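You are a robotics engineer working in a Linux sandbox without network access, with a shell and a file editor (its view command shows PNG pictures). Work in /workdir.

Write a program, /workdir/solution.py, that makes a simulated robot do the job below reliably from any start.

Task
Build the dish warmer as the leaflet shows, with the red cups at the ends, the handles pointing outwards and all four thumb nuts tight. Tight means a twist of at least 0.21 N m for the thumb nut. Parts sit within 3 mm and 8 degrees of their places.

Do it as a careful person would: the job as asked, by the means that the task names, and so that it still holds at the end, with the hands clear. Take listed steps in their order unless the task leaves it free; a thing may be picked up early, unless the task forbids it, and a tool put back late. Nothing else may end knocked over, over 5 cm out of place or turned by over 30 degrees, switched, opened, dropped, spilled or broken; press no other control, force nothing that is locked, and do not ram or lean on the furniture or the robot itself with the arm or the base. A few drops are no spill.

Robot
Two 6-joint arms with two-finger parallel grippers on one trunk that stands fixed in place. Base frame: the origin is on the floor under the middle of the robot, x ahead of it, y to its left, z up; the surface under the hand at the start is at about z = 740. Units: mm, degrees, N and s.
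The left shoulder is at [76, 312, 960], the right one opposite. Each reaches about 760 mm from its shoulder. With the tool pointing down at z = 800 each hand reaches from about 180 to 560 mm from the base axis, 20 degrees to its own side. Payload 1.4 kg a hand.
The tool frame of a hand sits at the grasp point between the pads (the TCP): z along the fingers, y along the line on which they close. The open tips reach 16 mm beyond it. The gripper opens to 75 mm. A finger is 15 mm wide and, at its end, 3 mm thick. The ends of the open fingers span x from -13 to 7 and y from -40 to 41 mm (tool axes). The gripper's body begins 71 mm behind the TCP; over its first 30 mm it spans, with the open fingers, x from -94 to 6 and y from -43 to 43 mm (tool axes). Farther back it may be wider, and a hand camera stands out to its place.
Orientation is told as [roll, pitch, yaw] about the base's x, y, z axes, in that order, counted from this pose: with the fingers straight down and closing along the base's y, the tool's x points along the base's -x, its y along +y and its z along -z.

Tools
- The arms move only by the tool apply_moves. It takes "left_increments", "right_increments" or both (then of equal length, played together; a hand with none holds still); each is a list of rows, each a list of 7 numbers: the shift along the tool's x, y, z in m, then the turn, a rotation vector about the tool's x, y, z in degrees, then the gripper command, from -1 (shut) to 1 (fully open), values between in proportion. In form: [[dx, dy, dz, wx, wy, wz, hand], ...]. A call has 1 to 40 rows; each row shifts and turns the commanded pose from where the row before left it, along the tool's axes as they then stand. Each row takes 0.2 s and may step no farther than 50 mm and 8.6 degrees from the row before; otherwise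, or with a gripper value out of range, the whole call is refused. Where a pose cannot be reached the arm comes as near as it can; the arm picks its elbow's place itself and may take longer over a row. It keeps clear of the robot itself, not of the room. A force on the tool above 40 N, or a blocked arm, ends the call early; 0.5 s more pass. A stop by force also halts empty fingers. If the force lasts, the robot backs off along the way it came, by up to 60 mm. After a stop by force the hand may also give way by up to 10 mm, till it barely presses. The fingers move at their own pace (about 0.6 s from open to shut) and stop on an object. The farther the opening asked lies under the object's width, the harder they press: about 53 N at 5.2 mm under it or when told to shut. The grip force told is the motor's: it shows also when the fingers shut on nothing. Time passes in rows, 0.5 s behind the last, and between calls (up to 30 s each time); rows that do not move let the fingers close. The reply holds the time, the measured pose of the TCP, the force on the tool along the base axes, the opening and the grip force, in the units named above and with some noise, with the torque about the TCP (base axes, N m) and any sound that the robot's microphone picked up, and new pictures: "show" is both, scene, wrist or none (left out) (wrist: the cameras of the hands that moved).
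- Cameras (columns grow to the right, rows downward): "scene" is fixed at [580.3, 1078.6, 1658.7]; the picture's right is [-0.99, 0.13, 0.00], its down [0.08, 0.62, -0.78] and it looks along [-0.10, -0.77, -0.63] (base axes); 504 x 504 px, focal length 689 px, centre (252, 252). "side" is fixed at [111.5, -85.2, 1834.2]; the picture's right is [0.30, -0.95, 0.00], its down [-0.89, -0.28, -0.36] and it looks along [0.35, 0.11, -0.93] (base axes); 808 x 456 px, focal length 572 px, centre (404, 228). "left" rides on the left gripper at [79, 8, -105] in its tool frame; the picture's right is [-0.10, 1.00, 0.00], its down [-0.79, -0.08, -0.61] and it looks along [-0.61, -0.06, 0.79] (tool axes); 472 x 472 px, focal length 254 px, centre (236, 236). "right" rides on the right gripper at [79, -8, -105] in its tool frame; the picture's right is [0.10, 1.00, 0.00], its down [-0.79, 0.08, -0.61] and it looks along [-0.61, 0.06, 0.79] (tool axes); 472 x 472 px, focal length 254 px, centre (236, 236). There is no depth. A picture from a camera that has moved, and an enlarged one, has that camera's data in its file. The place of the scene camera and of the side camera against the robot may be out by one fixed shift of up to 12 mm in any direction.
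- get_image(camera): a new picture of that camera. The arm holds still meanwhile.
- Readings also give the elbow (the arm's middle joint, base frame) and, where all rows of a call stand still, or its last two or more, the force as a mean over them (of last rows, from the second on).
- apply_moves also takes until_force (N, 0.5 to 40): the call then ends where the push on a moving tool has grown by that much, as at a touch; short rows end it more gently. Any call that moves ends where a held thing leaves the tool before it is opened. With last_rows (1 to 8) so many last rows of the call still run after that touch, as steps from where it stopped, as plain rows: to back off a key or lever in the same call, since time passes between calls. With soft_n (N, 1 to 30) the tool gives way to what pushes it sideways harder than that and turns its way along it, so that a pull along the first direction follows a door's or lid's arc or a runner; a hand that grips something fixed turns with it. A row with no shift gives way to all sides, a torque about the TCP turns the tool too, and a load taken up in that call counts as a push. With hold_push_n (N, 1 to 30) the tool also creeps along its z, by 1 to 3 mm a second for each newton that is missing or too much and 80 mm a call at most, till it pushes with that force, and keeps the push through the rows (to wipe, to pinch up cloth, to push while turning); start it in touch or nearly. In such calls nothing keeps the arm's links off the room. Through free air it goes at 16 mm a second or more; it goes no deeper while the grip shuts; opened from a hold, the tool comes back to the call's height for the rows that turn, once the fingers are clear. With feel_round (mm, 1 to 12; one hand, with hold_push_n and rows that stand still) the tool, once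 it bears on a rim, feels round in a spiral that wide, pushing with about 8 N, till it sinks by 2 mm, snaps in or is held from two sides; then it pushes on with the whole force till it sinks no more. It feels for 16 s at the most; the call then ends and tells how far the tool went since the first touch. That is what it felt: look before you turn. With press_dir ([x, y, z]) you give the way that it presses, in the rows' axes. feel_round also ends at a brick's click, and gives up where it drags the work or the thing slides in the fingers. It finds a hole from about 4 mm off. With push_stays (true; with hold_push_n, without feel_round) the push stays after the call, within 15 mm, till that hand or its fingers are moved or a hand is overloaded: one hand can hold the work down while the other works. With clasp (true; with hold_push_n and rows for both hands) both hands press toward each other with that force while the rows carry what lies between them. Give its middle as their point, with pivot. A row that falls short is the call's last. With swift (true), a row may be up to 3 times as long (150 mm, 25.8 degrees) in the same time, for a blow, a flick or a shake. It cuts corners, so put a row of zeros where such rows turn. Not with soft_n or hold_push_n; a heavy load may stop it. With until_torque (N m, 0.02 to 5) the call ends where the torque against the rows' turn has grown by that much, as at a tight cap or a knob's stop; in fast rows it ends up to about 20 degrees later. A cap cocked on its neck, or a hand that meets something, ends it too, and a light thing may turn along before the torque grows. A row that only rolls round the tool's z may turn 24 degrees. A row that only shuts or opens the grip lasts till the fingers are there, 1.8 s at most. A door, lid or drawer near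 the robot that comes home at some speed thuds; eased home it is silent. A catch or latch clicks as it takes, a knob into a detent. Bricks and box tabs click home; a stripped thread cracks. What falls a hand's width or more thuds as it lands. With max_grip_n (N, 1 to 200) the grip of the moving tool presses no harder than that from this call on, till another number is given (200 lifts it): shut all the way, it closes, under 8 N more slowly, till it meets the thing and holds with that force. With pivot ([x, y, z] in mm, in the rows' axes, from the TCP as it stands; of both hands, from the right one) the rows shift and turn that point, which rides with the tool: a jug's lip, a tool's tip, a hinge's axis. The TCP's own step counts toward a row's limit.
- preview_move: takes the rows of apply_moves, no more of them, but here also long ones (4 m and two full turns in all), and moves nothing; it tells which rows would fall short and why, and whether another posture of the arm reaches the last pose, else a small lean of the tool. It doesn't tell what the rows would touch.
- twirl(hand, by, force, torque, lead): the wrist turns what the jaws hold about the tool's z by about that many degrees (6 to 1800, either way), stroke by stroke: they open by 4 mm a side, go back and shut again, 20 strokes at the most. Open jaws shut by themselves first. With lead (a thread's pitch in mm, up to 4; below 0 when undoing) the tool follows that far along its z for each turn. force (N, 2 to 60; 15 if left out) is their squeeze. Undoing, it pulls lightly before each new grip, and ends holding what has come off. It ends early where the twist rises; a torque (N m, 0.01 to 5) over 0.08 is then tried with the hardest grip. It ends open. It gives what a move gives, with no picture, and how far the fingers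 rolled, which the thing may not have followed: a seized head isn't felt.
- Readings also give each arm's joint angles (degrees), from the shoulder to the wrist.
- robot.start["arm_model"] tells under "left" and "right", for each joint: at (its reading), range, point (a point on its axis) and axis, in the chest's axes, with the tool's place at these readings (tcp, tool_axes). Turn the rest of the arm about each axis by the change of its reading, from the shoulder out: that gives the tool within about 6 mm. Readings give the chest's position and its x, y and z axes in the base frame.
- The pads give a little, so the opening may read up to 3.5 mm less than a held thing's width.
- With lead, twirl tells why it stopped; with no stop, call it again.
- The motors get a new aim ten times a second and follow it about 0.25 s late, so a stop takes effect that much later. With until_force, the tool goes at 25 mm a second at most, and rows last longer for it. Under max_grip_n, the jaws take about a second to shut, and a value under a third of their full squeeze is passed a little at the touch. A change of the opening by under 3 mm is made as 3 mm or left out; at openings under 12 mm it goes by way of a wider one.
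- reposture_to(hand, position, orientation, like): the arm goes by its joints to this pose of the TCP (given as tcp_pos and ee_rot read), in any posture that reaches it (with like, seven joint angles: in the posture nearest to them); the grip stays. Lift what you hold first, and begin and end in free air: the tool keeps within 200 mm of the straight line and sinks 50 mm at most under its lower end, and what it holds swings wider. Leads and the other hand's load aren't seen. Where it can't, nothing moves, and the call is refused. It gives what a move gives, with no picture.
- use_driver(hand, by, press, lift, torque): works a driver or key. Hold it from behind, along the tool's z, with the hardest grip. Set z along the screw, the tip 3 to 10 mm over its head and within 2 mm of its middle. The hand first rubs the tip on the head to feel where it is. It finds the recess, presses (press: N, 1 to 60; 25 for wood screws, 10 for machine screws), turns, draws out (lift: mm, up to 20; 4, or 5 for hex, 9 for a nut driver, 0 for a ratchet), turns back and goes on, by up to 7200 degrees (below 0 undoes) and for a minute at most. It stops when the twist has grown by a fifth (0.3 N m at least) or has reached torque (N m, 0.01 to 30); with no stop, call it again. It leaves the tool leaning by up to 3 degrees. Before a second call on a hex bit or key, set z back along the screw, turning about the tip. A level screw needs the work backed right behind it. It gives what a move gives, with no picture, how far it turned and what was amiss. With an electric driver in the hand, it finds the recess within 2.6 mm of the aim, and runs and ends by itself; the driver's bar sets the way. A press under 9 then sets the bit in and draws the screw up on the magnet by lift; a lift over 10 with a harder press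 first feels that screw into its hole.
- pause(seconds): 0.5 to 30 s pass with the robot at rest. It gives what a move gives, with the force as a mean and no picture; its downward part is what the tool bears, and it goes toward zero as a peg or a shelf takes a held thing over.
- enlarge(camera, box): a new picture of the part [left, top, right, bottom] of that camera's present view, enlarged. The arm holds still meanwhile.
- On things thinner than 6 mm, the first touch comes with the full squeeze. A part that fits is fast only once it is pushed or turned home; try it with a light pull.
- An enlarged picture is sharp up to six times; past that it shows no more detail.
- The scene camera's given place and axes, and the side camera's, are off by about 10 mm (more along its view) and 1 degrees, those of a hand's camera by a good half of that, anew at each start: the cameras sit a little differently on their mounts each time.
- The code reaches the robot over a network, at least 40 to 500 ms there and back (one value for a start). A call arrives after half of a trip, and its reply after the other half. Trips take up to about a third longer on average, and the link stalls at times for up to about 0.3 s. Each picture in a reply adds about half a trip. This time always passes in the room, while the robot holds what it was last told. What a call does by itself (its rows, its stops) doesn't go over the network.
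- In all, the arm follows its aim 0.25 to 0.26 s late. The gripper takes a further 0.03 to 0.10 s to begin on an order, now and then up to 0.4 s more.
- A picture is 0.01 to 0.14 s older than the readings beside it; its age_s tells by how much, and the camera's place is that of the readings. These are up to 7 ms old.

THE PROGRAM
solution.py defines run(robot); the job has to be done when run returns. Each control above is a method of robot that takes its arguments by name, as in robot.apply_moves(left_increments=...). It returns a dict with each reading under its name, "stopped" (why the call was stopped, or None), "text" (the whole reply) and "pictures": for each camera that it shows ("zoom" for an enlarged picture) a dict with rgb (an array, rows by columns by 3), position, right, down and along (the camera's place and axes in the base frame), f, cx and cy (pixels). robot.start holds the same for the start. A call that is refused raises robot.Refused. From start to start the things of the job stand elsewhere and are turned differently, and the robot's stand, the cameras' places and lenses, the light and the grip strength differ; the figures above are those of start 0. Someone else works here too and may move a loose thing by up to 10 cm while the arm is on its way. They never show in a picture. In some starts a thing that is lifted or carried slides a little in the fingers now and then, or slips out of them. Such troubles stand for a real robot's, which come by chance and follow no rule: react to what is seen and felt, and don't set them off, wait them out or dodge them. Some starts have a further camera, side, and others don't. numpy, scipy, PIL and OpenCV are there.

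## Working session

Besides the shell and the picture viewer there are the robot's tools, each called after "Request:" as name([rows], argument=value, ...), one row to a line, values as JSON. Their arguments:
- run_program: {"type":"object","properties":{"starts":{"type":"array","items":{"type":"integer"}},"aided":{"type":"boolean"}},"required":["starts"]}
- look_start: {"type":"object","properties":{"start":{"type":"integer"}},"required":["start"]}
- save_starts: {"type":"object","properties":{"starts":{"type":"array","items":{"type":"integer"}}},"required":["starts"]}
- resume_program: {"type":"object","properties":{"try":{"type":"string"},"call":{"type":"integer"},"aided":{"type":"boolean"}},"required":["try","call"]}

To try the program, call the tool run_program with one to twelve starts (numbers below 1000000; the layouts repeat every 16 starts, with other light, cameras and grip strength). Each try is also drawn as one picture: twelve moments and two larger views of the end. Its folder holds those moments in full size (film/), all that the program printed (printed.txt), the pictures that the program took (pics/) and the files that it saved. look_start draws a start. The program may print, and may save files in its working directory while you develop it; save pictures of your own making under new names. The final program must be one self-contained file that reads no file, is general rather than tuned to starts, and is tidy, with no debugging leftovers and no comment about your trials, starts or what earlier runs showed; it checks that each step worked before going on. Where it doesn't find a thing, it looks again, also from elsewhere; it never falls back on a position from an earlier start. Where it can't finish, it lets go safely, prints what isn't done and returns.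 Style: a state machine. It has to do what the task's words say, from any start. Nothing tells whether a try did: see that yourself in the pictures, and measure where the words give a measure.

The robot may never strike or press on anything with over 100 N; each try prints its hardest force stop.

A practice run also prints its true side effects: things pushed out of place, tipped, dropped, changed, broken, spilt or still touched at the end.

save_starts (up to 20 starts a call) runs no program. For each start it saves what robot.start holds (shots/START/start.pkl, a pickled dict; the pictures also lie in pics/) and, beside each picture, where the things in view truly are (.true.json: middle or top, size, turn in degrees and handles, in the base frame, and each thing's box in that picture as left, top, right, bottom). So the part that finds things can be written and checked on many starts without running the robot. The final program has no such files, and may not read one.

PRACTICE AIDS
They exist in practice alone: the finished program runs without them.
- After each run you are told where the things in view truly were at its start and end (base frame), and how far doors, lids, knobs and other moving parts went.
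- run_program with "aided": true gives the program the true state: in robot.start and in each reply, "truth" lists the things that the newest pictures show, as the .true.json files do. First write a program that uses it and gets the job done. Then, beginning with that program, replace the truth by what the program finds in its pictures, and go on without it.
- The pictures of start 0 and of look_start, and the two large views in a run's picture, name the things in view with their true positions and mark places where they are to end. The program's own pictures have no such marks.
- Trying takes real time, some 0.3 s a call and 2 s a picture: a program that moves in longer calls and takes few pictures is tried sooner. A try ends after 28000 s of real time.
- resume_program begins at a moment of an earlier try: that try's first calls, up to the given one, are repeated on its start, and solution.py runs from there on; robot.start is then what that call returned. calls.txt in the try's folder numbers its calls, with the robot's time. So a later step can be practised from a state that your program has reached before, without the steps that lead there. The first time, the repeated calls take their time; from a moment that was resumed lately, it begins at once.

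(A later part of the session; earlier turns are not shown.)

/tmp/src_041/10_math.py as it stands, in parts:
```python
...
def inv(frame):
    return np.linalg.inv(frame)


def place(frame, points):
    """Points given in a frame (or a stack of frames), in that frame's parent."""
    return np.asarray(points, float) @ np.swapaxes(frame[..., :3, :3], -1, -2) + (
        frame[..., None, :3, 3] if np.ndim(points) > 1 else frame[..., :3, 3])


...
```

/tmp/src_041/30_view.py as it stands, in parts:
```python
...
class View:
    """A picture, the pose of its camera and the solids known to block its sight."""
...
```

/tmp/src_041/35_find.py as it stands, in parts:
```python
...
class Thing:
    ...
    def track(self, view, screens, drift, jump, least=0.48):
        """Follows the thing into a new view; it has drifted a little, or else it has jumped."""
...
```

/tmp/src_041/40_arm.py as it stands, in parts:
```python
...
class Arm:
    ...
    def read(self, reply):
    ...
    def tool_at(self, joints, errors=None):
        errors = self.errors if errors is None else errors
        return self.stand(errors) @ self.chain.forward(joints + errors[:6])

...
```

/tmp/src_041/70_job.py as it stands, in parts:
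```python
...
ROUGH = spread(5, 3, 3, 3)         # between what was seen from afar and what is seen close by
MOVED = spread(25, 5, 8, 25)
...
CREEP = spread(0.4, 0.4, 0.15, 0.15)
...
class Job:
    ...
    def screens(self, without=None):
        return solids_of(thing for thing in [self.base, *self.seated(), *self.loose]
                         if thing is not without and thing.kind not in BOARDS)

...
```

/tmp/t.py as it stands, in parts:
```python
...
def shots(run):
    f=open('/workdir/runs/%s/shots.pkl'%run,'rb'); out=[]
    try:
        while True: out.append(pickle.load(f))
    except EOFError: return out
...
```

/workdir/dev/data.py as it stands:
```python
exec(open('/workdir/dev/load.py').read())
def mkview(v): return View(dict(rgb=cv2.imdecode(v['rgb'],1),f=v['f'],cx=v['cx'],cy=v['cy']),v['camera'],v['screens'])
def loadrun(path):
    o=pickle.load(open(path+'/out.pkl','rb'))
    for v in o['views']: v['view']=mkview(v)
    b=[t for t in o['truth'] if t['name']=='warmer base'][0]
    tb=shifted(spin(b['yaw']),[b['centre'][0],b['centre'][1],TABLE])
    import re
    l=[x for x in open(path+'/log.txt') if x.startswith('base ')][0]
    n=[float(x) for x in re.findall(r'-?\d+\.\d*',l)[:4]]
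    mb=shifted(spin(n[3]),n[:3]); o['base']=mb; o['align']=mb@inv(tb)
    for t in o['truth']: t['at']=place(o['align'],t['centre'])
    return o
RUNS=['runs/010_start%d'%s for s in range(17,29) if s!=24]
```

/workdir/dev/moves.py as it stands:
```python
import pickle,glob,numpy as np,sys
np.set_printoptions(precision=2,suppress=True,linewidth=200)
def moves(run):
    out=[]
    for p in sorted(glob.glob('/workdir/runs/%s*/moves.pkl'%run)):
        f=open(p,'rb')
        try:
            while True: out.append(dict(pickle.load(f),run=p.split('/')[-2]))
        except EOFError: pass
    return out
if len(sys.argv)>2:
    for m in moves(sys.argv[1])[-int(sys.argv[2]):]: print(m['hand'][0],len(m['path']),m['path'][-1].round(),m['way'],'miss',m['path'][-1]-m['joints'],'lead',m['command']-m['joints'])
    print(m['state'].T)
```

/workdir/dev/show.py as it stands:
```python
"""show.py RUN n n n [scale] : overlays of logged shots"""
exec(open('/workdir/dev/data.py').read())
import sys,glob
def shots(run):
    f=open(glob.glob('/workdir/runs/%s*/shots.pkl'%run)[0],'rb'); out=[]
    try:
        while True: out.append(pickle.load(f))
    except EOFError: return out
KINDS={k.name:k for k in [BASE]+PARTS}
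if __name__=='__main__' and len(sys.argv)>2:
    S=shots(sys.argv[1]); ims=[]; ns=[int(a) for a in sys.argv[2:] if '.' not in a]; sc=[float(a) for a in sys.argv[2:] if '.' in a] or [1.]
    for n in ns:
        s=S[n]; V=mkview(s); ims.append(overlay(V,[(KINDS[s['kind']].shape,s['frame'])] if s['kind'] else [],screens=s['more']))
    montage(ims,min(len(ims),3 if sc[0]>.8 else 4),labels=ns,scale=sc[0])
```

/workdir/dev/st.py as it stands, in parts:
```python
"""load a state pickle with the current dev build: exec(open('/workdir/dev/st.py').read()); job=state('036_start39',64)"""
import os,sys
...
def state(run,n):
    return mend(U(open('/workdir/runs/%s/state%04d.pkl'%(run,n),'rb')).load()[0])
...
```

Request:
run_program(starts=[119,129,130,131,132,133,134,136,139,140,143,144])

```text
start 119: the program ran to its end; ended at 2082 s after 938 calls; force stops 0; side effects: none; picture: runs/041_start119/film.png
truly, at the start (base frame, mm): warmer base middle [497.0, -152.0, 792.0], turned -89.0 degrees; top grid middle [653.0, -150.0, 746.0], turned -90.0 degrees; candle cup middle [372.0, 207.0, 750.0], turned -34.0 degrees; tea light middle [536.0, 290.0, 756.0], turned -90.0 degrees; candle cup middle [455.0, 337.0, 755.0], turned -174.0 degrees; tea light middle [473.0, 273.0, 756.0], turned 89.0 degrees; candle cup middle [387.0, 102.0, 750.0], turned 170.0 degrees; tea light middle [536.0, 150.0, 756.0], turned -90.0 degrees; candle cup middle [459.0, 132.0, 758.0], turned -33.0 degrees; tea light middle [543.0, 83.0, 756.0], turned 152.0 degrees; china pillar middle [579.0, 260.0, 775.0], turned 172.0 degrees; china pillar middle [516.0, 202.0, 775.0], turned 109.0 degrees; china pillar middle [654.0, 195.0, 767.0], turned 45.0 degrees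; china pillar middle [643.0, 114.0, 767.0], turned 26.0 degrees; wooden handle middle [558.0, -386.0, 756.0], turned -90.0 degrees; wooden handle middle [633.0, -530.0, 755.0], turned 16.0 degrees
truly, at the end (base frame, mm): warmer base middle [345.0, 1.0, 792.0], turned -90.0 degrees; top grid middle [345.0, 2.0, 815.0], turned -90.0 degrees; candle cup middle [357.0, -90.0, 764.0], turned -46.0 degrees; tea light middle [358.0, 32.0, 774.0], turned -140.0 degrees; candle cup middle [358.0, -30.0, 764.0], turned -43.0 degrees; tea light middle [360.0, 91.0, 774.0], turned -129.0 degrees; candle cup middle [358.0, 31.0, 764.0], turned 161.0 degrees; tea light middle [358.0, -30.0, 774.0], turned 69.0 degrees; candle cup middle [359.0, 91.0, 764.0], turned -46.0 degrees; tea light middle [358.0, -90.0, 774.0], turned 110.0 degrees; china pillar middle [391.0, 146.0, 781.0], turned -145.0 degrees; china pillar middle [301.0, 146.0, 781.0], turned 179.0 degrees; china pillar middle [390.0, -144.0, 781.0], turned 15.0 degrees; china pillar middle [299.0, -144.0, 781.0], turned -25.0 degrees; wooden handle middle [345.0, -164.0, 829.0], turned -90.0 degrees; wooden handle middle [346.0, 166.0, 829.0], turned 89.0 degrees
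The dish warmer is built, and its four nuts are tight.

start 129: the program ran to its end; ended at 1866 s after 966 calls; force stops 0; side effects: none; picture: runs/041_start129/film.png
truly, at the start (base frame, mm): warmer base middle [498.0, -50.0, 792.0], turned -90.0 degrees; top grid middle [637.0, -71.0, 746.0], turned -91.0 degrees; candle cup middle [365.0, 329.0, 750.0], turned -114.0 degrees; tea light middle [536.0, 390.0, 756.0], turned -90.0 degrees; candle cup middle [447.0, 405.0, 758.0], turned -127.0 degrees; tea light middle [532.0, 333.0, 756.0], turned -167.0 degrees; candle cup middle [387.0, 163.0, 750.0], turned 140.0 degrees; tea light middle [536.0, 250.0, 756.0], turned -90.0 degrees; candle cup middle [446.0, 253.0, 758.0], turned -149.0 degrees; tea light middle [536.0, 180.0, 756.0], turned -90.0 degrees; china pillar middle [627.0, 435.0, 767.0], turned -24.0 degrees; china pillar middle [667.0, 356.0, 749.0], turned 97.0 degrees; china pillar middle [642.0, 143.0, 767.0], turned -110.0 degrees; china pillar middle [606.0, 214.0, 775.0], turned 4.0 degrees; wooden handle middle [558.0, -285.0, 756.0], turned -90.0 degrees; wooden handle middle [626.0, -447.0, 756.0], turned 92.0 degrees
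truly, at the end (base frame, mm): warmer base middle [334.0, 2.0, 792.0], turned -90.0 degrees; top grid middle [333.0, 3.0, 815.0], turned -89.0 degrees; candle cup middle [347.0, -88.0, 764.0], turned -119.0 degrees; tea light middle [347.0, -27.0, 774.0], turned -137.0 degrees; candle cup middle [347.0, -27.0, 764.0], turned 167.0 degrees; tea light middle [345.0, 94.0, 774.0], turned 164.0 degrees; candle cup middle [346.0, 33.0, 764.0], turned 84.0 degrees; tea light middle [347.0, 33.0, 774.0], turned -131.0 degrees; candle cup middle [345.0, 93.0, 764.0], turned -7.0 degrees; tea light middle [347.0, -89.0, 774.0], turned 80.0 degrees; china pillar middle [287.0, 147.0, 781.0], turned 32.0 degrees; china pillar middle [290.0, -143.0, 781.0], turned 134.0 degrees; china pillar middle [380.0, -142.0, 781.0], turned -146.0 degrees; china pillar middle [377.0, 148.0, 781.0], turned 70.0 degrees; wooden handle middle [335.0, -162.0, 829.0], turned -90.0 degrees; wooden handle middle [332.0, 167.0, 829.0], turned 90.0 degrees
The dish warmer is built, and its four nuts are tight.

start 130: the program ran to its end; ended at 1962 s after 938 calls; force stops 0; side effects: none; picture: runs/041_start130/film.png
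truly, at the start (base frame, mm): warmer base middle [498.0, -50.0, 792.0], turned -90.0 degrees; top grid middle [660.0, -39.0, 746.0], turned -90.0 degrees; candle cup middle [464.0, 320.0, 758.0], turned -90.0 degrees; tea light middle [536.0, 390.0, 756.0], turned -90.0 degrees; candle cup middle [457.0, 403.0, 758.0], turned 139.0 degrees; tea light middle [536.0, 320.0, 756.0], turned -90.0 degrees; candle cup middle [403.0, 162.0, 750.0], turned 108.0 degrees; tea light middle [536.0, 250.0, 756.0], turned -90.0 degrees; candle cup middle [401.0, 239.0, 750.0], turned 177.0 degrees; tea light middle [541.0, 156.0, 756.0], turned 37.0 degrees; china pillar middle [592.0, 418.0, 775.0], turned 82.0 degrees; china pillar middle [580.0, 338.0, 775.0], turned 17.0 degrees; china pillar middle [596.0, 164.0, 775.0], turned -63.0 degrees; china pillar middle [600.0, 214.0, 775.0], turned 24.0 degrees; wooden handle middle [558.0, -285.0, 756.0], turned -90.0 degrees; wooden handle middle [617.0, -428.0, 756.0], turned -157.0 degrees
truly, at the end (base frame, mm): warmer base middle [357.0, -46.0, 792.0], turned -92.0 degrees; top grid middle [356.0, -45.0, 815.0], turned -92.0 degrees; candle cup middle [374.0, 44.0, 764.0], turned -140.0 degrees; tea light middle [368.0, -75.0, 774.0], turned -5.0 degrees; candle cup middle [368.0, -75.0, 764.0], turned 62.0 degrees; tea light middle [370.0, -15.0, 774.0], turned -128.0 degrees; candle cup middle [370.0, -15.0, 764.0], turned -42.0 degrees; tea light middle [374.0, 44.0, 774.0], turned -123.0 degrees; candle cup middle [365.0, -136.0, 764.0], turned -175.0 degrees; tea light middle [365.0, -135.0, 774.0], turned -100.0 degrees; china pillar middle [318.0, 101.0, 781.0], turned 117.0 degrees; china pillar middle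 [407.0, 97.0, 781.0], turned 38.0 degrees; china pillar middle [306.0, -188.0, 781.0], turned -112.0 degrees; china pillar middle [396.0, -192.0, 781.0], turned -25.0 degrees; wooden handle middle [350.0, -210.0, 829.0], turned -92.0 degrees; wooden handle middle [364.0, 119.0, 829.0], turned 87.0 degrees
The dish warmer is built, and its four nuts are tight.

start 131: the program ran to its end; ended at 1953 s after 952 calls; force stops 0; side effects: none; picture: runs/041_start131/film.png
truly, at the start (base frame, mm): warmer base middle [462.0, 48.0, 792.0], turned -106.0 degrees; top grid middle [656.0, 67.0, 746.0], turned -88.0 degrees; candle cup middle [364.0, 343.0, 750.0], turned 104.0 degrees; tea light middle [527.0, 522.0, 756.0], turned -84.0 degrees; candle cup middle [464.0, 490.0, 758.0], turned -90.0 degrees; tea light middle [536.0, 420.0, 756.0], turned -90.0 degrees; candle cup middle [436.0, 285.0, 758.0], turned -88.0 degrees; tea light middle [536.0, 350.0, 756.0], turned -90.0 degrees; candle cup middle [464.0, 350.0, 758.0], turned -90.0 degrees; tea light middle [644.0, 370.0, 748.0], turned 81.0 degrees; china pillar middle [632.0, 532.0, 767.0], turned 92.0 degrees; china pillar middle [602.0, 455.0, 775.0], turned 103.0 degrees; china pillar middle [642.0, 280.0, 767.0], turned 85.0 degrees; china pillar middle [596.0, 374.0, 775.0], turned 115.0 degrees; wooden handle middle [558.0, -186.0, 756.0], turned -90.0 degrees; wooden handle middle [558.0, -279.0, 756.0], turned -90.0 degrees
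truly, at the end (base frame, mm): warmer base middle [339.0, 0.0, 792.0], turned -90.0 degrees; top grid middle [338.0, 0.0, 815.0], turned -90.0 degrees; candle cup middle [351.0, -90.0, 764.0], turned 146.0 degrees; tea light middle [352.0, -30.0, 774.0], turned -162.0 degrees; candle cup middle [350.0, 30.0, 764.0], turned -149.0 degrees; tea light middle [350.0, 30.0, 774.0], turned 25.0 degrees; candle cup middle [351.0, -30.0, 764.0], turned 36.0 degrees; tea light middle [352.0, 90.0, 774.0], turned -117.0 degrees; candle cup middle [351.0, 90.0, 764.0], turned -132.0 degrees; tea light middle [350.0, -91.0, 774.0], turned 31.0 degrees; china pillar middle [294.0, -145.0, 781.0], turned -11.0 degrees; china pillar middle [384.0, 144.0, 781.0], turned 114.0 degrees; china pillar middle [383.0, -145.0, 781.0], turned 26.0 degrees; china pillar middle [294.0, 145.0, 781.0], turned 165.0 degrees; wooden handle middle [339.0, 164.0, 829.0], turned 90.0 degrees; wooden handle middle [339.0, -165.0, 829.0], turned -90.0 degrees
The dish warmer is built, and its four nuts are tight.

start 132: the program ran to its end; ended at 1825 s after 881 calls; force stops 0; side effects: none; picture: runs/041_start132/film.png
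truly, at the start (base frame, mm): warmer base middle [460.0, -144.0, 792.0], turned -96.0 degrees; top grid middle [647.0, -166.0, 746.0], turned -89.0 degrees; candle cup middle [425.0, 219.0, 756.0], turned -122.0 degrees; tea light middle [536.0, 290.0, 756.0], turned -90.0 degrees; candle cup middle [464.0, 290.0, 758.0], turned -90.0 degrees; tea light middle [619.0, 202.0, 756.0], turned -136.0 degrees; candle cup middle [464.0, 80.0, 758.0], turned -90.0 degrees; tea light middle [545.0, 192.0, 756.0], turned -149.0 degrees; candle cup middle [464.0, 150.0, 758.0], turned -90.0 degrees; tea light middle [536.0, 80.0, 756.0], turned -90.0 degrees; china pillar middle [593.0, 290.0, 775.0], turned -90.0 degrees; china pillar middle [659.0, 323.0, 749.0], turned 90.0 degrees; china pillar middle [622.0, 144.0, 775.0], turned -172.0 degrees; china pillar middle [618.0, 46.0, 775.0], turned 146.0 degrees; wooden handle middle [558.0, -386.0, 756.0], turned -90.0 degrees; wooden handle middle [615.0, -515.0, 756.0], turned 125.0 degrees
truly, at the end (base frame, mm): warmer base middle [339.0, -5.0, 792.0], turned -90.0 degrees; top grid middle [338.0, -6.0, 815.0], turned -90.0 degrees; candle cup middle [351.0, -96.0, 764.0], turned -70.0 degrees; tea light middle [350.0, 25.0, 774.0], turned 63.0 degrees; candle cup middle [351.0, 25.0, 764.0], turned -128.0 degrees; tea light middle [351.0, -95.0, 774.0], turned -177.0 degrees; candle cup middle [351.0, -36.0, 764.0], turned 122.0 degrees; tea light middle [351.0, 84.0, 774.0], turned -8.0 degrees; candle cup middle [351.0, 84.0, 764.0], turned 76.0 degrees; tea light middle [351.0, -35.0, 774.0], turned 48.0 degrees; china pillar middle [383.0, 139.0, 781.0], turned 157.0 degrees; china pillar middle [293.0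, 139.0, 781.0], turned 170.0 degrees; china pillar middle [384.0, -150.0, 781.0], turned 144.0 degrees; china pillar middle [294.0, -151.0, 781.0], turned 99.0 degrees; wooden handle middle [340.0, -170.0, 829.0], turned -90.0 degrees; wooden handle middle [338.0, 160.0, 829.0], turned 90.0 degrees
The dish warmer is built, and its four nuts are tight.

start 133: the program ran to its end; ended at 1826 s after 943 calls; force stops 0; side effects: none; picture: runs/041_start133/film.png
truly, at the start (base frame, mm): warmer base middle [452.0, 79.0, 792.0], turned -3.0 degrees; top grid middle [703.0, 0.0, 746.0], turned -90.0 degrees; candle cup middle [514.0, 370.0, 758.0], turned -90.0 degrees; tea light middle [586.0, 440.0, 756.0], turned -90.0 degrees; candle cup middle [514.0, 440.0, 758.0], turned -90.0 degrees; tea light middle [586.0, 370.0, 756.0], turned -90.0 degrees; candle cup middle [514.0, 230.0, 758.0], turned -90.0 degrees; tea light middle [586.0, 300.0, 756.0], turned -90.0 degrees; candle cup middle [514.0, 300.0, 758.0], turned -90.0 degrees; tea light middle [586.0, 230.0, 756.0], turned -90.0 degrees; china pillar middle [668.0, 519.0, 749.0], turned -6.0 degrees; china pillar middle [636.0, 382.0, 775.0], turned -51.0 degrees; china pillar middle [661.0, 322.0, 775.0], turned 100.0 degrees; china pillar middle [636.0, 183.0, 767.0], turned 160.0 degrees; wooden handle middle [594.0, -235.0, 756.0], turned -86.0 degrees; wooden handle middle [679.0, -368.0, 755.0], turned -28.0 degrees
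truly, at the end (base frame, mm): warmer base middle [345.0, 4.0, 792.0], turned 92.0 degrees; top grid middle [344.0, 4.0, 815.0], turned -88.0 degrees; candle cup middle [330.0, 94.0, 764.0], turned -104.0 degrees; tea light middle [329.0, 94.0, 774.0], turned -63.0 degrees; candle cup middle [335.0, -26.0, 764.0], turned 173.0 degrees; tea light middle [330.0, 33.0, 774.0], turned -81.0 degrees; candle cup middle [331.0, 34.0, 764.0], turned 62.0 degrees; tea light middle [337.0, -88.0, 774.0], turned -151.0 degrees; candle cup middle [337.0, -87.0, 764.0], turned -139.0 degrees; tea light middle [334.0, -27.0, 774.0], turned -103.0 degrees; china pillar middle [384.0, 150.0, 781.0], turned -129.0 degrees; china pillar middle [305.0, -142.0, 781.0], turned -140.0 degrees; china pillar middle [295.0, 147.0, 781.0], turned 148.0 degrees; china pillar middle [395.0, -139.0, 781.0], turned 124.0 degrees; wooden handle middle [338.0, 168.0, 829.0], turned 92.0 degrees; wooden handle middle [351.0, -161.0, 829.0], turned -88.0 degrees
The dish warmer is built, and its four nuts are tight.

start 134: the program ran to its end; ended at 2230 s after 1021 calls; force stops 5, the hardest at 40 N; side effects: none; picture: runs/041_start134/film.png
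truly, at the start (base frame, mm): warmer base middle [478.0, -53.0, 792.0], turned -91.0 degrees; top grid middle [643.0, -57.0, 746.0], turned -93.0 degrees; candle cup middle [377.0, 237.0, 750.0], turned -60.0 degrees; tea light middle [504.0, 392.0, 756.0], turned 102.0 degrees; candle cup middle [429.0, 433.0, 756.0], turned 134.0 degrees; tea light middle [536.0, 320.0, 756.0], turned -90.0 degrees; candle cup middle [449.0, 189.0, 758.0], turned 1.0 degrees; tea light middle [536.0, 250.0, 756.0], turned -90.0 degrees; candle cup middle [464.0, 250.0, 758.0], turned -90.0 degrees; tea light middle [536.0, 180.0, 756.0], turned -90.0 degrees; china pillar middle [556.0, 458.0, 749.0], turned 23.0 degrees; china pillar middle [657.0, 324.0, 749.0], turned -89.0 degrees; china pillar middle [574.0, 105.0, 749.0], turned -4.0 degrees; china pillar middle [645.0, 227.0, 767.0], turned -2.0 degrees; wooden handle middle [556.0, -286.0, 756.0], turned -93.0 degrees; wooden handle middle [550.0, -379.0, 756.0], turned -93.0 degrees
truly, at the end (base frame, mm): warmer base middle [336.0, -11.0, 792.0], turned -93.0 degrees; top grid middle [335.0, -11.0, 815.0], turned -93.0 degrees; candle cup middle [344.0, -102.0, 764.0], turned 4.0 degrees; tea light middle [354.0, 79.0, 774.0], turned 59.0 degrees; candle cup middle [347.0, -42.0, 764.0], turned -114.0 degrees; tea light middle [351.0, 18.0, 774.0], turned 55.0 degrees; candle cup middle [350.0, 19.0, 764.0], turned 155.0 degrees; tea light middle [346.0, -42.0, 774.0], turned -136.0 degrees; candle cup middle [353.0, 79.0, 764.0], turned 58.0 degrees; tea light middle [344.0, -103.0, 774.0], turned 75.0 degrees; china pillar middle [298.0, 136.0, 781.0], turned 57.0 degrees; china pillar middle [374.0, -157.0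, 781.0], turned 33.0 degrees; china pillar middle [284.0, -153.0, 781.0], turned 170.0 degrees; china pillar middle [388.0, 132.0, 781.0], turned -109.0 degrees; wooden handle middle [329.0, -175.0, 829.0], turned -93.0 degrees; wooden handle middle [344.0, 154.0, 829.0], turned 87.0 degrees
The dish warmer is built, and its four nuts are tight.

start 136: the program ran to its end; ended at 1928 s after 909 calls; force stops 0; side effects: none; picture: runs/041_start136/film.png
truly, at the start (base frame, mm): warmer base middle [477.0, -139.0, 792.0], turned -90.0 degrees; top grid middle [643.0, -166.0, 746.0], turned -85.0 degrees; candle cup middle [389.0, 219.0, 750.0], turned 175.0 degrees; tea light middle [536.0, 290.0, 756.0], turned -90.0 degrees; candle cup middle [464.0, 290.0, 758.0], turned -90.0 degrees; tea light middle [536.0, 220.0, 756.0], turned -90.0 degrees; candle cup middle [464.0, 80.0, 758.0], turned -90.0 degrees; tea light middle [536.0, 150.0, 756.0], turned -90.0 degrees; candle cup middle [387.0, 129.0, 750.0], turned -137.0 degrees; tea light middle [536.0, 80.0, 756.0], turned -90.0 degrees; china pillar middle [593.0, 290.0, 775.0], turned -90.0 degrees; china pillar middle [582.0, 255.0, 775.0], turned 86.0 degrees; china pillar middle [601.0, 198.0, 775.0], turned 156.0 degrees; china pillar middle [667.0, 71.0, 749.0], turned 94.0 degrees; wooden handle middle [560.0, -389.0, 756.0], turned -87.0 degrees; wooden handle middle [566.0, -482.0, 756.0], turned -87.0 degrees
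truly, at the end (base frame, mm): warmer base middle [342.0, 12.0, 792.0], turned -85.0 degrees; top grid middle [341.0, 13.0, 815.0], turned -85.0 degrees; candle cup middle [346.0, 103.0, 764.0], turned 6.0 degrees; tea light middle [346.0, 103.0, 774.0], turned 41.0 degrees; candle cup middle [350.0, 43.0, 764.0], turned -128.0 degrees; tea light middle [351.0, 43.0, 774.0], turned 167.0 degrees; candle cup middle [357.0, -17.0, 764.0], turned 38.0 degrees; tea light middle [357.0, -17.0, 774.0], turned -130.0 degrees; candle cup middle [361.0, -77.0, 764.0], turned -152.0 degrees; tea light middle [360.0, -77.0, 774.0], turned -115.0 degrees; china pillar middle [399.0, -128.0, 781.0], turned -127.0 degrees; china pillar middle [283.0, 153.0, 781.0], turned 110.0 degrees; china pillar middle [373.0, 161.0, 781.0], turned -149.0 degrees; china pillar middle [311.0, -136.0, 781.0], turned -148.0 degrees; wooden handle middle [356.0, -152.0, 829.0], turned -85.0 degrees; wooden handle middle [326.0, 176.0, 829.0], turned 95.0 degrees
The dish warmer is built, and its four nuts are tight.

start 139: the program ran to its end; ended at 767 s after 503 calls; force stops 0; side effects: none; picture: runs/041_start139/film.png
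truly, at the start (base frame, mm): warmer base middle [504.0, -53.0, 792.0], turned -90.0 degrees; top grid middle [654.0, -60.0, 746.0], turned -92.0 degrees; candle cup middle [369.0, 316.0, 750.0], turned -130.0 degrees; tea light middle [573.0, 379.0, 756.0], turned 32.0 degrees; candle cup middle [469.0, 434.0, 756.0], turned -172.0 degrees; tea light middle [536.0, 320.0, 756.0], turned -90.0 degrees; candle cup middle [489.0, 181.0, 758.0], turned -90.0 degrees; tea light middle [536.0, 250.0, 756.0], turned -90.0 degrees; candle cup middle [391.0, 196.0, 750.0], turned -21.0 degrees; tea light middle [643.0, 206.0, 748.0], turned -98.0 degrees; china pillar middle [662.0, 394.0, 749.0], turned -90.0 degrees; china pillar middle [593.0, 320.0, 775.0], turned -90.0 degrees; china pillar middle [595.0, 115.0, 749.0], turned -29.0 degrees; china pillar middle [568.0, 199.0, 775.0], turned 92.0 degrees; wooden handle middle [549.0, -273.0, 756.0], turned 96.0 degrees; wooden handle middle [552.0, -377.0, 756.0], turned -89.0 degrees
truly, at the end (base frame, mm): warmer base middle [349.0, -18.0, 792.0], turned -88.0 degrees; top grid middle [654.0, -60.0, 746.0], turned -92.0 degrees; candle cup middle [381.0, 320.0, 764.0], turned -52.0 degrees; tea light middle [573.0, 379.0, 756.0], turned 32.0 degrees; candle cup middle [362.0, -48.0, 764.0], turned 63.0 degrees; tea light middle [536.0, 320.0, 756.0], turned -90.0 degrees; candle cup middle [360.0, 13.0, 764.0], turned 46.0 degrees; tea light middle [536.0, 250.0, 756.0], turned -90.0 degrees; candle cup middle [358.0, 73.0, 764.0], turned 160.0 degrees; tea light middle [643.0, 206.0, 748.0], turned -98.0 degrees; china pillar middle [662.0, 394.0, 749.0], turned -90.0 degrees; china pillar middle [593.0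, 320.0, 775.0], turned -90.0 degrees; china pillar middle [595.0, 115.0, 749.0], turned -29.0 degrees; china pillar middle [568.0, 199.0, 775.0], turned 92.0 degrees; wooden handle middle [549.0, -273.0, 756.0], turned 96.0 degrees; wooden handle middle [552.0, -377.0, 756.0], turned -89.0 degrees
Not done: red cup, tea light, tea light, tea light, tea light, snuffer, pillar, pillar, pillar, pillar, grid, handle, handle, thumb nut, thumb nut, thumb nut, thumb nut

start 140: the program ran to its end; ended at 1919 s after 1016 calls; force stops 0; side effects: none; picture: runs/041_start140/film.png
truly, at the start (base frame, mm): warmer base middle [404.0, 38.0, 792.0], turned -17.0 degrees; top grid middle [653.0, 50.0, 746.0], turned -90.0 degrees; candle cup middle [373.0, 428.0, 750.0], turned -101.0 degrees; tea light middle [575.0, 530.0, 755.0], turned 180.0 degrees; candle cup middle [470.0, 536.0, 756.0], turned -97.0 degrees; tea light middle [536.0, 420.0, 756.0], turned -90.0 degrees; candle cup middle [395.0, 324.0, 750.0], turned 162.0 degrees; tea light middle [537.0, 318.0, 756.0], turned 40.0 degrees; candle cup middle [464.0, 350.0, 758.0], turned -90.0 degrees; tea light middle [736.0, 375.0, 748.0], turned -117.0 degrees; china pillar middle [582.0, 477.0, 775.0], turned -29.0 degrees; china pillar middle [593.0, 420.0, 775.0], turned -90.0 degrees; china pillar middle [639.0, 269.0, 767.0], turned -132.0 degrees; china pillar middle [554.0, 232.0, 767.0], turned 7.0 degrees; wooden handle middle [558.0, -185.0, 756.0], turned -90.0 degrees; wooden handle middle [558.0, -278.0, 756.0], turned -90.0 degrees
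truly, at the end (base frame, mm): warmer base middle [341.0, -6.0, 792.0], turned 89.0 degrees; top grid middle [341.0, -6.0, 815.0], turned -91.0 degrees; candle cup middle [331.0, 84.0, 764.0], turned -171.0 degrees; tea light middle [330.0, 24.0, 774.0], turned 50.0 degrees; candle cup middle [331.0, 24.0, 764.0], turned 73.0 degrees; tea light middle [328.0, -36.0, 774.0], turned -168.0 degrees; candle cup middle [328.0, -36.0, 764.0], turned 163.0 degrees; tea light middle [327.0, -95.0, 774.0], turned -17.0 degrees; candle cup middle [327.0, -95.0, 764.0], turned 34.0 degrees; tea light middle [331.0, 84.0, 774.0], turned -36.0 degrees; china pillar middle [384.0, -152.0, 781.0], turned -97.0 degrees; china pillar middle [298.0, 140.0, 781.0], turned 118.0 degrees; china pillar middle [388.0, 139.0, 781.0], turned -120.0 degrees; china pillar middle [294.0, -151.0, 781.0], turned -60.0 degrees; wooden handle middle [339.0, -171.0, 829.0], turned -91.0 degrees; wooden handle middle [343.0, 158.0, 829.0], turned 89.0 degrees
The dish warmer is built, and its four nuts are tight.

start 143: the program ran to its end; ended at 1758 s after 915 calls; force stops 0; side effects: none; picture: runs/041_start143/film.png
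truly, at the start (base frame, mm): warmer base middle [491.0, -52.0, 792.0], turned -88.0 degrees; top grid middle [647.0, -48.0, 746.0], turned -92.0 degrees; candle cup middle [464.0, 320.0, 758.0], turned -90.0 degrees; tea light middle [530.0, 433.0, 754.0], turned 75.0 degrees; candle cup middle [442.0, 434.0, 756.0], turned -152.0 degrees; tea light middle [561.0, 332.0, 756.0], turned 47.0 degrees; candle cup middle [396.0, 167.0, 750.0], turned -125.0 degrees; tea light middle [536.0, 250.0, 756.0], turned -90.0 degrees; candle cup middle [393.0, 249.0, 750.0], turned -108.0 degrees; tea light middle [536.0, 194.0, 756.0], turned -4.0 degrees; china pillar middle [664.0, 343.0, 749.0], turned -95.0 degrees; china pillar middle [527.0, 383.0, 775.0], turned 3.0 degrees; china pillar middle [645.0, 273.0, 767.0], turned 58.0 degrees; china pillar middle [642.0, 169.0, 767.0], turned -138.0 degrees; wooden handle middle [599.0, -268.0, 756.0], turned 88.0 degrees; wooden handle middle [601.0, -388.0, 756.0], turned 82.0 degrees
truly, at the end (base frame, mm): warmer base middle [342.0, -27.0, 792.0], turned -88.0 degrees; top grid middle [341.0, -27.0, 815.0], turned -88.0 degrees; candle cup middle [351.0, 64.0, 764.0], turned -152.0 degrees; tea light middle [358.0, -115.0, 774.0], turned -27.0 degrees; candle cup middle [353.0, 4.0, 764.0], turned 140.0 degrees; tea light middle [355.0, -56.0, 774.0], turned 10.0 degrees; candle cup middle [355.0, -56.0, 764.0], turned 46.0 degrees; tea light middle [351.0, 65.0, 774.0], turned -103.0 degrees; candle cup middle [358.0, -116.0, 764.0], turned 150.0 degrees; tea light middle [352.0, 3.0, 774.0], turned -52.0 degrees; china pillar middle [302.0, -173.0, 781.0], turned -26.0 degrees; china pillar middle [382.0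, 120.0, 781.0], turned 113.0 degrees; china pillar middle [293.0, 116.0, 781.0], turned -56.0 degrees; china pillar middle [392.0, -171.0, 781.0], turned -166.0 degrees; wooden handle middle [347.0, -191.0, 829.0], turned -88.0 degrees; wooden handle middle [336.0, 138.0, 829.0], turned 92.0 degrees
The dish warmer is built, and its four nuts are tight.

start 144: the program ran to its end; ended at 2091 s after 981 calls; force stops 0; side effects: none; picture: runs/041_start144/film.png
truly, at the start (base frame, mm): warmer base middle [407.0, 44.0, 792.0], turned -9.0 degrees; top grid middle [653.0, 0.0, 746.0], turned -90.0 degrees; candle cup middle [464.0, 370.0, 758.0], turned -90.0 degrees; tea light middle [536.0, 440.0, 756.0], turned -90.0 degrees; candle cup middle [464.0, 440.0, 758.0], turned -90.0 degrees; tea light middle [569.0, 370.0, 756.0], turned -145.0 degrees; candle cup middle [415.0, 232.0, 754.0], turned -157.0 degrees; tea light middle [574.0, 285.0, 756.0], turned 91.0 degrees; candle cup middle [386.0, 304.0, 750.0], turned -173.0 degrees; tea light middle [536.0, 230.0, 756.0], turned -90.0 degrees; china pillar middle [584.0, 468.0, 775.0], turned -62.0 degrees; china pillar middle [663.0, 387.0, 749.0], turned -93.0 degrees; china pillar middle [644.0, 345.0, 767.0], turned 155.0 degrees; china pillar middle [656.0, 210.0, 749.0], turned -88.0 degrees; wooden handle middle [547.0, -238.0, 756.0], turned -88.0 degrees; wooden handle middle [561.0, -345.0, 756.0], turned 73.0 degrees
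truly, at the end (base frame, mm): warmer base middle [354.0, -4.0, 792.0], turned 90.0 degrees; top grid middle [354.0, -4.0, 815.0], turned -90.0 degrees; candle cup middle [342.0, 86.0, 764.0], turned -117.0 degrees; tea light middle [343.0, -34.0, 774.0], turned -158.0 degrees; candle cup middle [343.0, -34.0, 764.0], turned -167.0 degrees; tea light middle [343.0, 87.0, 774.0], turned 76.0 degrees; candle cup middle [342.0, 25.0, 764.0], turned -71.0 degrees; tea light middle [342.0, 24.0, 774.0], turned -120.0 degrees; candle cup middle [342.0, -95.0, 764.0], turned 169.0 degrees; tea light middle [343.0, -95.0, 774.0], turned 59.0 degrees; china pillar middle [310.0, 141.0, 781.0], turned -54.0 degrees; china pillar middle [400.0, 141.0, 781.0], turned 56.0 degrees; china pillar middle [307.0, -149.0, 781.0], turned 27.0 degrees; china pillar middle [397.0, -150.0, 781.0], turned -139.0 degrees; wooden handle middle [353.0, -169.0, 829.0], turned -90.0 degrees; wooden handle middle [355.0, 160.0, 829.0], turned 90.0 degrees
The dish warmer is built, and its four nuts are tight.
```

```bash
cd /workdir; for d in runs/041*; do r=$(tail -1 $d/printed.txt | cut -c1-12); s=$(grep -nE "SETBACK" $d/log.txt | sed 's/SETBACK //; s/the //g; s/thumb //' | cut -c1-44 | head -10 | tr '\n' ';'); echo "${d#runs/} [$r] $s"; done | cut -c1-480; grep -h enlarged runs/041*/log.txt | awk '{printf "%s ",$2}'
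```

```text
041_start119 [The dish war] 1238:fingers have missed nut;
041_start129 [The dish war] 241:red cup is not where it was;712:pillar does not go into its seat;
041_start130 [The dish war] 375:an arm has not got where it was sent;379:no tea light is in sight;830:fingers do not get down round handle;
041_start131 [The dish war] 727:base is not where it was;
041_start132 [The dish war] 183:blue cup is not where it was;
041_start133 [The dish war] 159:fingers have missed blue cup;
041_start134 [The dish war] 498:an arm has not got where it was sent;501:stopped in row 8 (left hand): force on t;673:stopped in row 8 (left hand): force on t;688:stopped in row 6 (left hand): force on t;712:stopped in row 4 (left hand): force on t;822:grid has slipped out of hand;827:stopped in row 6 (left hand): force on t;
041_start136 [The dish war] 195:blue cup is not where it was;325:tea light is not where it was;
041_start139 [Not done: re] 219:fingers have missed red cup;279:no red cup is in sight;301:red cup is not where it was;360:no red cup is in sight;419:no red cup is in sight;438:red cup cannot be reached;496:no red cup is in sight;515:red cup cannot be reached;573:no red cup is in sight;
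041_start140 [The dish war] 224:red cup is not where it was;405:fingers do not get down round tea light;426:fingers do not get down round tea light;447:fingers do not get down round tea light;779:pillar does not go into its seat;
041_start143 [The dish war] 106:red cup is not where it was;
041_start144 [The dish war] 249:blue cup does not go into its seat;569:pillar cannot be made out in hand;637:pillar is not where it was;
0.73 0.83 0.84 0.85 0.81 0.83 0.74 0.82 0.82 0.86 0.79 0.84 0.75 0.81 0.83 0.83 0.85 0.84 0.74 0.78 0.76 0.83 0.76 0.79 
```

```bash
cd /workdir; L=runs/041_start139/log.txt; n=$(grep -n "plan red cup" $L | sed -n 2p | cut -d: -f1); sed -n "$n,\$p" $L | grep -v " miss " | sed 's/np.float64//g; s/array//g' | cut -c1-190 | head -70
```

```text
  plan red cup left 0.06 direct [371. 309. 754.] lean 14/22 put [ 360. -116.  778.]
== PICK call 145 t 265.20 cpu 33.42
    track red cup sup 0.84 seen 1.00 ev 155 [  5.41  -1.33  -6.24  -5.06 -10.49   0.12] #51
    gripped [18.5] 47
SETBACK the fingers have missed the red cup
== RECOVER call 151 t 275.60 cpu 33.50
== CHOOSE call 156 t 281.90 cpu 33.52
== SEARCH call 156 t 281.90 cpu 33.52
  likely [((0.39), ([371., 309., 754.])), ((0.4), ([ 363., -118.,  764.])), ((0.4), ([ 363., -118.,  768.]))]
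  searched red cup []
  likely [((0.27), ([371., 309., 754.])), ((0.4), ([ 363., -118.,  764.])), ((0.4), ([ 363., -118.,  768.]))]
  searched red cup []
  likely [((0.25), ([371., 309., 754.])), ((0.4), ([ 363., -118.,  764.])), ((0.4), ([ 363., -118.,  768.]))]
  searched red cup []
  likely [((0.25), ([371., 309., 754.])), ((0.4), ([ 363., -118.,  764.])), ((0.4), ([ 363., -118.,  768.]))]
  searched red cup []
== SURVEY call 164 t 303.70 cpu 33.87
  round ['red cup']
  round ['red cup']
  round ['red cup']
  found board 0.73 [ 517. -377.  748.] tilt 0 head -0
  found board 0.70 [536. 275. 748.] tilt 0 head -1
  found thumb nut 0.86 [ 444. -346.  755.] tilt 0 head 0
  found thumb nut 0.85 [ 444. -286.  755.] tilt 0 head 0
  found thumb nut 0.84 [ 424. -480.  755.] tilt 0 head 0
  found pillar 0.83 [600. 104. 750.] tilt 90 head 150
  found thumb nut 0.83 [ 444. -407.  755.] tilt 0 head -0
  found handle 0.82 [ 549. -370.  753.] tilt 0 head -90
  found handle 0.82 [ 550. -307.  753.] tilt 0 head 95
  found tea light 0.80 [546. 239. 756.] tilt 0 head 0
  found grid 0.80 [657. -74. 746.] tilt 0 head 87
  found pillar 0.80 [604. 309. 776.] tilt 0 head 0
  found tea light 0.79 [586. 368. 756.] tilt 0 head -0
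  found pillar 0.78 [577. 187. 776.] tilt 0 head 0
  found tea light 0.78 [547. 309. 756.] tilt 0 head 0
  found pillar 0.77 [670. 381. 750.] tilt 90 head 90
  found snuffer 0.76 [ 595. -524.  752.] tilt 90 head 4
  found tea light 0.70 [648. 194. 748.] tilt 0 head -0
== CHOOSE call 216 t 364.40 cpu 35.98
SETBACK no red cup is in sight
== RECOVER call 216 t 364.40 cpu 35.98
== CHOOSE call 218 t 366.70 cpu 35.99
== SEARCH call 218 t 366.70 cpu 35.99
  likely [((0.36), ([ 363., -118.,  764.])), ((0.35), ([ 363., -118.,  764.])), ((0.35), ([ 363., -118.,  768.]))]
  searched red cup []
  likely [((0.34), ([ 363., -118.,  764.])), ((0.35), ([ 363., -118.,  764.])), ((0.34), ([ 363., -118.,  768.]))]
  searched red cup []
  likely [((0.33), ([ 363., -118.,  764.])), ((0.33), ([ 363., -118.,  764.])), ((0.33), ([ 363., -118.,  768.]))]
  searched red cup []
  likely [((0.33), ([ 363., -118.,  764.])), ((0.33), ([ 363., -118.,  764.])), ((0.33), ([ 363., -118.,  768.]))]
  searched red cup [((0.58), ([ 648., -124.,  796.]), 16)]
== CHOOSE call 227 t 387.30 cpu 36.97
  plan red cup right 0.32 direct [ 648. -124.  796.] lean 38/52 put [ 356. -112.  778.]
== PICK call 227 t 387.30 cpu 37.13
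    track red cup sup 0.30 seen 1.00 ev 56 [ 2.34  1.07 -1.03  1.01  0.59 -0.28] #92
SETBACK the red cup is not where it was
== RECOVER call 230 t 392.30 cpu 37.32
== CHOOSE call 235 t 398.80 cpu 37.34
== SEARCH call 235 t 398.80 cpu 37.34
  likely [((0.25), ([ 648., -124.,  796.])), ((0.4), ([ 363., -118.,  764.])), ((0.4), ([ 363., -118.,  768.]))]
  searched red cup []
  likely [((0.19), ([ 648., -124.,  796.])), ((0.4), ([ 363., -118.,  764.])), ((0.4), ([ 363., -118.,  768.]))]
  searched red cup []
  likely [((0.18), ([ 648., -124.,  796.])), ((0.4), ([ 363., -118.,  764.])), ((0.4), ([ 363., -118.,  768.]))]
  searched red cup []
  likely [((0.19), ([ 648., -124.,  796.])), ((0.4), ([ 363., -118.,  764.])), ((0.4), ([ 363., -118.,  768.]))]
  searched red cup []
== SURVEY call 243 t 416.90 cpu 37.77
  round ['red cup']
  round ['red cup']
```

```bash
cd /workdir; L=runs/041_start139/log.txt; sed -n '208,221p' $L | cut -c1-190; grep -n "found red" $L | head -3; python3 dev/show.py 041_start139 51 52 53 54 0.75
```

```text
    track blue cup sup 0.86 seen 0.94 ev 150 [ 0.98 -1.23 -0.8  -0.09 -0.63  0.  ] #50
  checked blue cup True [ 0.95 -1.17 -0.73 -0.08 -0.61  0.  ]
== CHOOSE call 145 t 265.20 cpu 33.18
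== CHOOSE call 145 t 265.20 cpu 33.18
  plan red cup left 0.06 direct [371. 309. 754.] lean 14/22 put [ 360. -116.  778.]
== PICK call 145 t 265.20 cpu 33.42
    left 11 free miss [-6.09 -0.44 -1.69 -0.01  0.72  0.12] lead [-0.26  1.38 -0.32  0.67 -0.9   0.95] F [-0.1, -0.7, 1.5] w 60.80
    track red cup sup 0.84 seen 1.00 ev 155 [  5.41  -1.33  -6.24  -5.06 -10.49   0.12] #51
    left 5 free miss [ 1.4  -1.16  2.76  0.29 -0.19 -0.26] lead [-0.14  1.45  0.97 -1.23 -1.16 -0.74] F [-0.1, 0.3, 3.9] w 60.80
    left 3 touch miss [ 1.41 -0.72  0.69  0.05 -0.37 -0.17] lead [-0.4   1.17  0.68 -0.5  -0.88 -0.01] F [0.4, -0.3, 4.0] w 60.80
    gripped [18.5] 47
SETBACK the fingers have missed the red cup
== RECOVER call 151 t 275.60 cpu 33.50
    left 7 touch miss [ 0.35 -2.25  0.02  0.26 -0.38 -0.34] lead [-0.78 -0.88 -1.49  1.27 -1.12  0.96] F [-0.1, -1.3, -3.7] w 26.30
72:  found red cup 0.76 [397. 187. 750.] tilt 0 head -0
74:  found red cup 0.67 [371. 309. 754.] tilt 11 head 72
```

View /tmp/v.png

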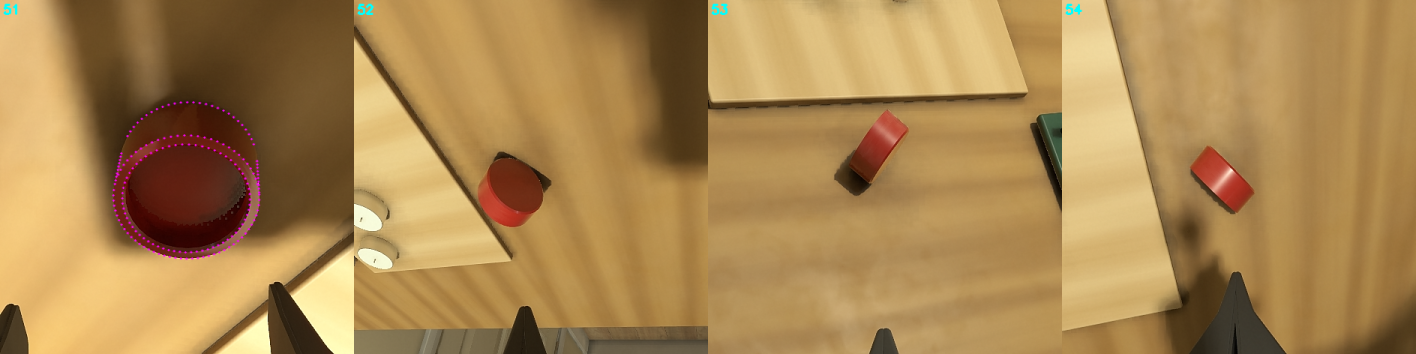

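```bash
cd /workdir; cat dev/st.py; cat > /tmp/t5.py <<'E'
import sys; sys.argv=['x']
exec(open('/workdir/dev/st.py').read())
exec(open('/workdir/dev/moves.py').read())
job=state('041_start139',145)
f=open('/workdir/runs/041_start139/shots.pkl','rb'); S=[pickle.load(f) for _ in range(53)]
s=S[51]; V=View(dict(rgb=cv2.imdecode(s['rgb'],1),f=s['f'],cx=s['cx'],cy=s['cy']),s['camera'],s['screens'])
p=job.plan; t=p.thing; print('thing',t.frame[:3,3],t.frame[:3,2]); print('grasp',(inv(t.frame)@p.pick).round(2))
seen=replace(t,doubt=ROUGH); seen.track(V,job.screens(t),CREEP,MOVED,least=0.6)
print('fit',s['frame'][:3,3],s['frame'][:3,2]); print('seen',seen.frame[:3,3],seen.frame[:3,2], np.sqrt(np.diag(seen.doubt)))
arm=p.arm
for m in moves('041_start139'):
    if 145<=m['call']<=150:
        T=arm.tool_at(m['joints']); print(m['call'],'tips',place(T,np.array([[0,30,16],[0,-30,16],[0,0,16]])).round(1).tolist(), T[:3,2])
E
python3 /tmp/t5.py; sed -n 145,152p runs/041_start139/calls.txt | cut -c1-250
```

```text
"""load a state pickle with the current dev build: exec(open('/workdir/dev/st.py').read()); job=state('036_start39',64)"""
import os,sys
os.environ.setdefault('OMP_NUM_THREADS','1')
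os.makedirs('/tmp/scratch',exist_ok=True); os.chdir('/tmp/scratch')
import glob
_src=''.join(open(f).read() for f in sorted(glob.glob('/workdir/dev/src/*.py')))
_src='\n'.join(l for l in _src.split('\n') if not l.endswith('#final'))+open('/workdir/dev/devlog.py').read()
open('/tmp/scratch/sol.py','w').write(_src)
exec(compile(_src,'/tmp/scratch/sol.py','exec'))
class Rb:
    class Refused(Exception): pass
DEV['robot']=Rb
def state(run,n):
    return mend(U(open('/workdir/runs/%s/state%04d.pkl'%(run,n),'rb')).load()[0])
def listing(job):
    print('base',job.base.frame[:3,3].round(),round(heading(job.base.frame)))
    for t in job.loose: print(' ',t.kind.name,round(t.merit,2),t.frame[:3,3].round(),'tilt',round(angle(t.frame[:3,2],Z)),'head',round(heading(t.frame)), t.frame[:3,2].round(2))
def topview(job,name='/tmp/v.png',extra=()):
    im=np.full((760,1500,3),255,np.uint8)
    def px(p): return np.c_[750-p[:,1],900-p[:,0]].astype(np.int32)
    for t,c in [(t,(90,90,90)) for t in [job.base,*job.seated(),*job.loose]]+[(t,(0,0,255)) for t in extra]:
        sk=t.skin; n=0
        for s in t.solids:
            d=(np.c_[sk,np.ones(len(sk))]@s.T).max(1); p=sk[d<0.01]
            if len(p)>2: cv2.polylines(im,[cv2.convexHull(px(p))],True,c,1)
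    for x in range(200,900,100): cv2.putText(im,str(x),(0,900-x),0,.4,(0,0,0))
    for y in range(-700,701,100): cv2.putText(im,str(y),(750-y,750),0,.4,(0,0,0))
    cv2.imwrite(name,im)
thing [480.62 425.19 755.84] [0.01 0.26 0.96]
grasp [[-0.28 -0.96  0.08 -0.68]
 [-0.92  0.29  0.25 -2.23]
 [-0.26 -0.   -0.97 13.69]
 [ 0.    0.    0.    1.  ]]
fit [376.86 307.67 748.15] [-0.    0.01  1.  ]
seen [480.62 425.19 755.84] [0.01 0.26 0.96] [5.02 5.02 3.03 3.   3.   3.  ]
147 tips [[388.7, 330.1, 814.2], [341.5, 293.6, 820.7], [365.1, 311.8, 817.5]] [ 0.05 -0.23 -0.97]
149 tips [[403.7, 322.8, 759.6], [356.1, 286.2, 759.3], [379.9, 304.5, 759.5]] [ 0.24 -0.3  -0.92]
150 tips [[403.7, 323.2, 747.6], [356.2, 286.5, 747.3], [379.9, 304.9, 747.4]] [ 0.24 -0.3  -0.92]
145 265.3 s enlarge
146 266.7 s reposture_to
147 270.1 s apply_moves
148 270.2 s enlarge
149 272.6 s apply_moves
150 274.4 s apply_moves
151 275.6 s apply_moves
152 276.4 s apply_moves
```

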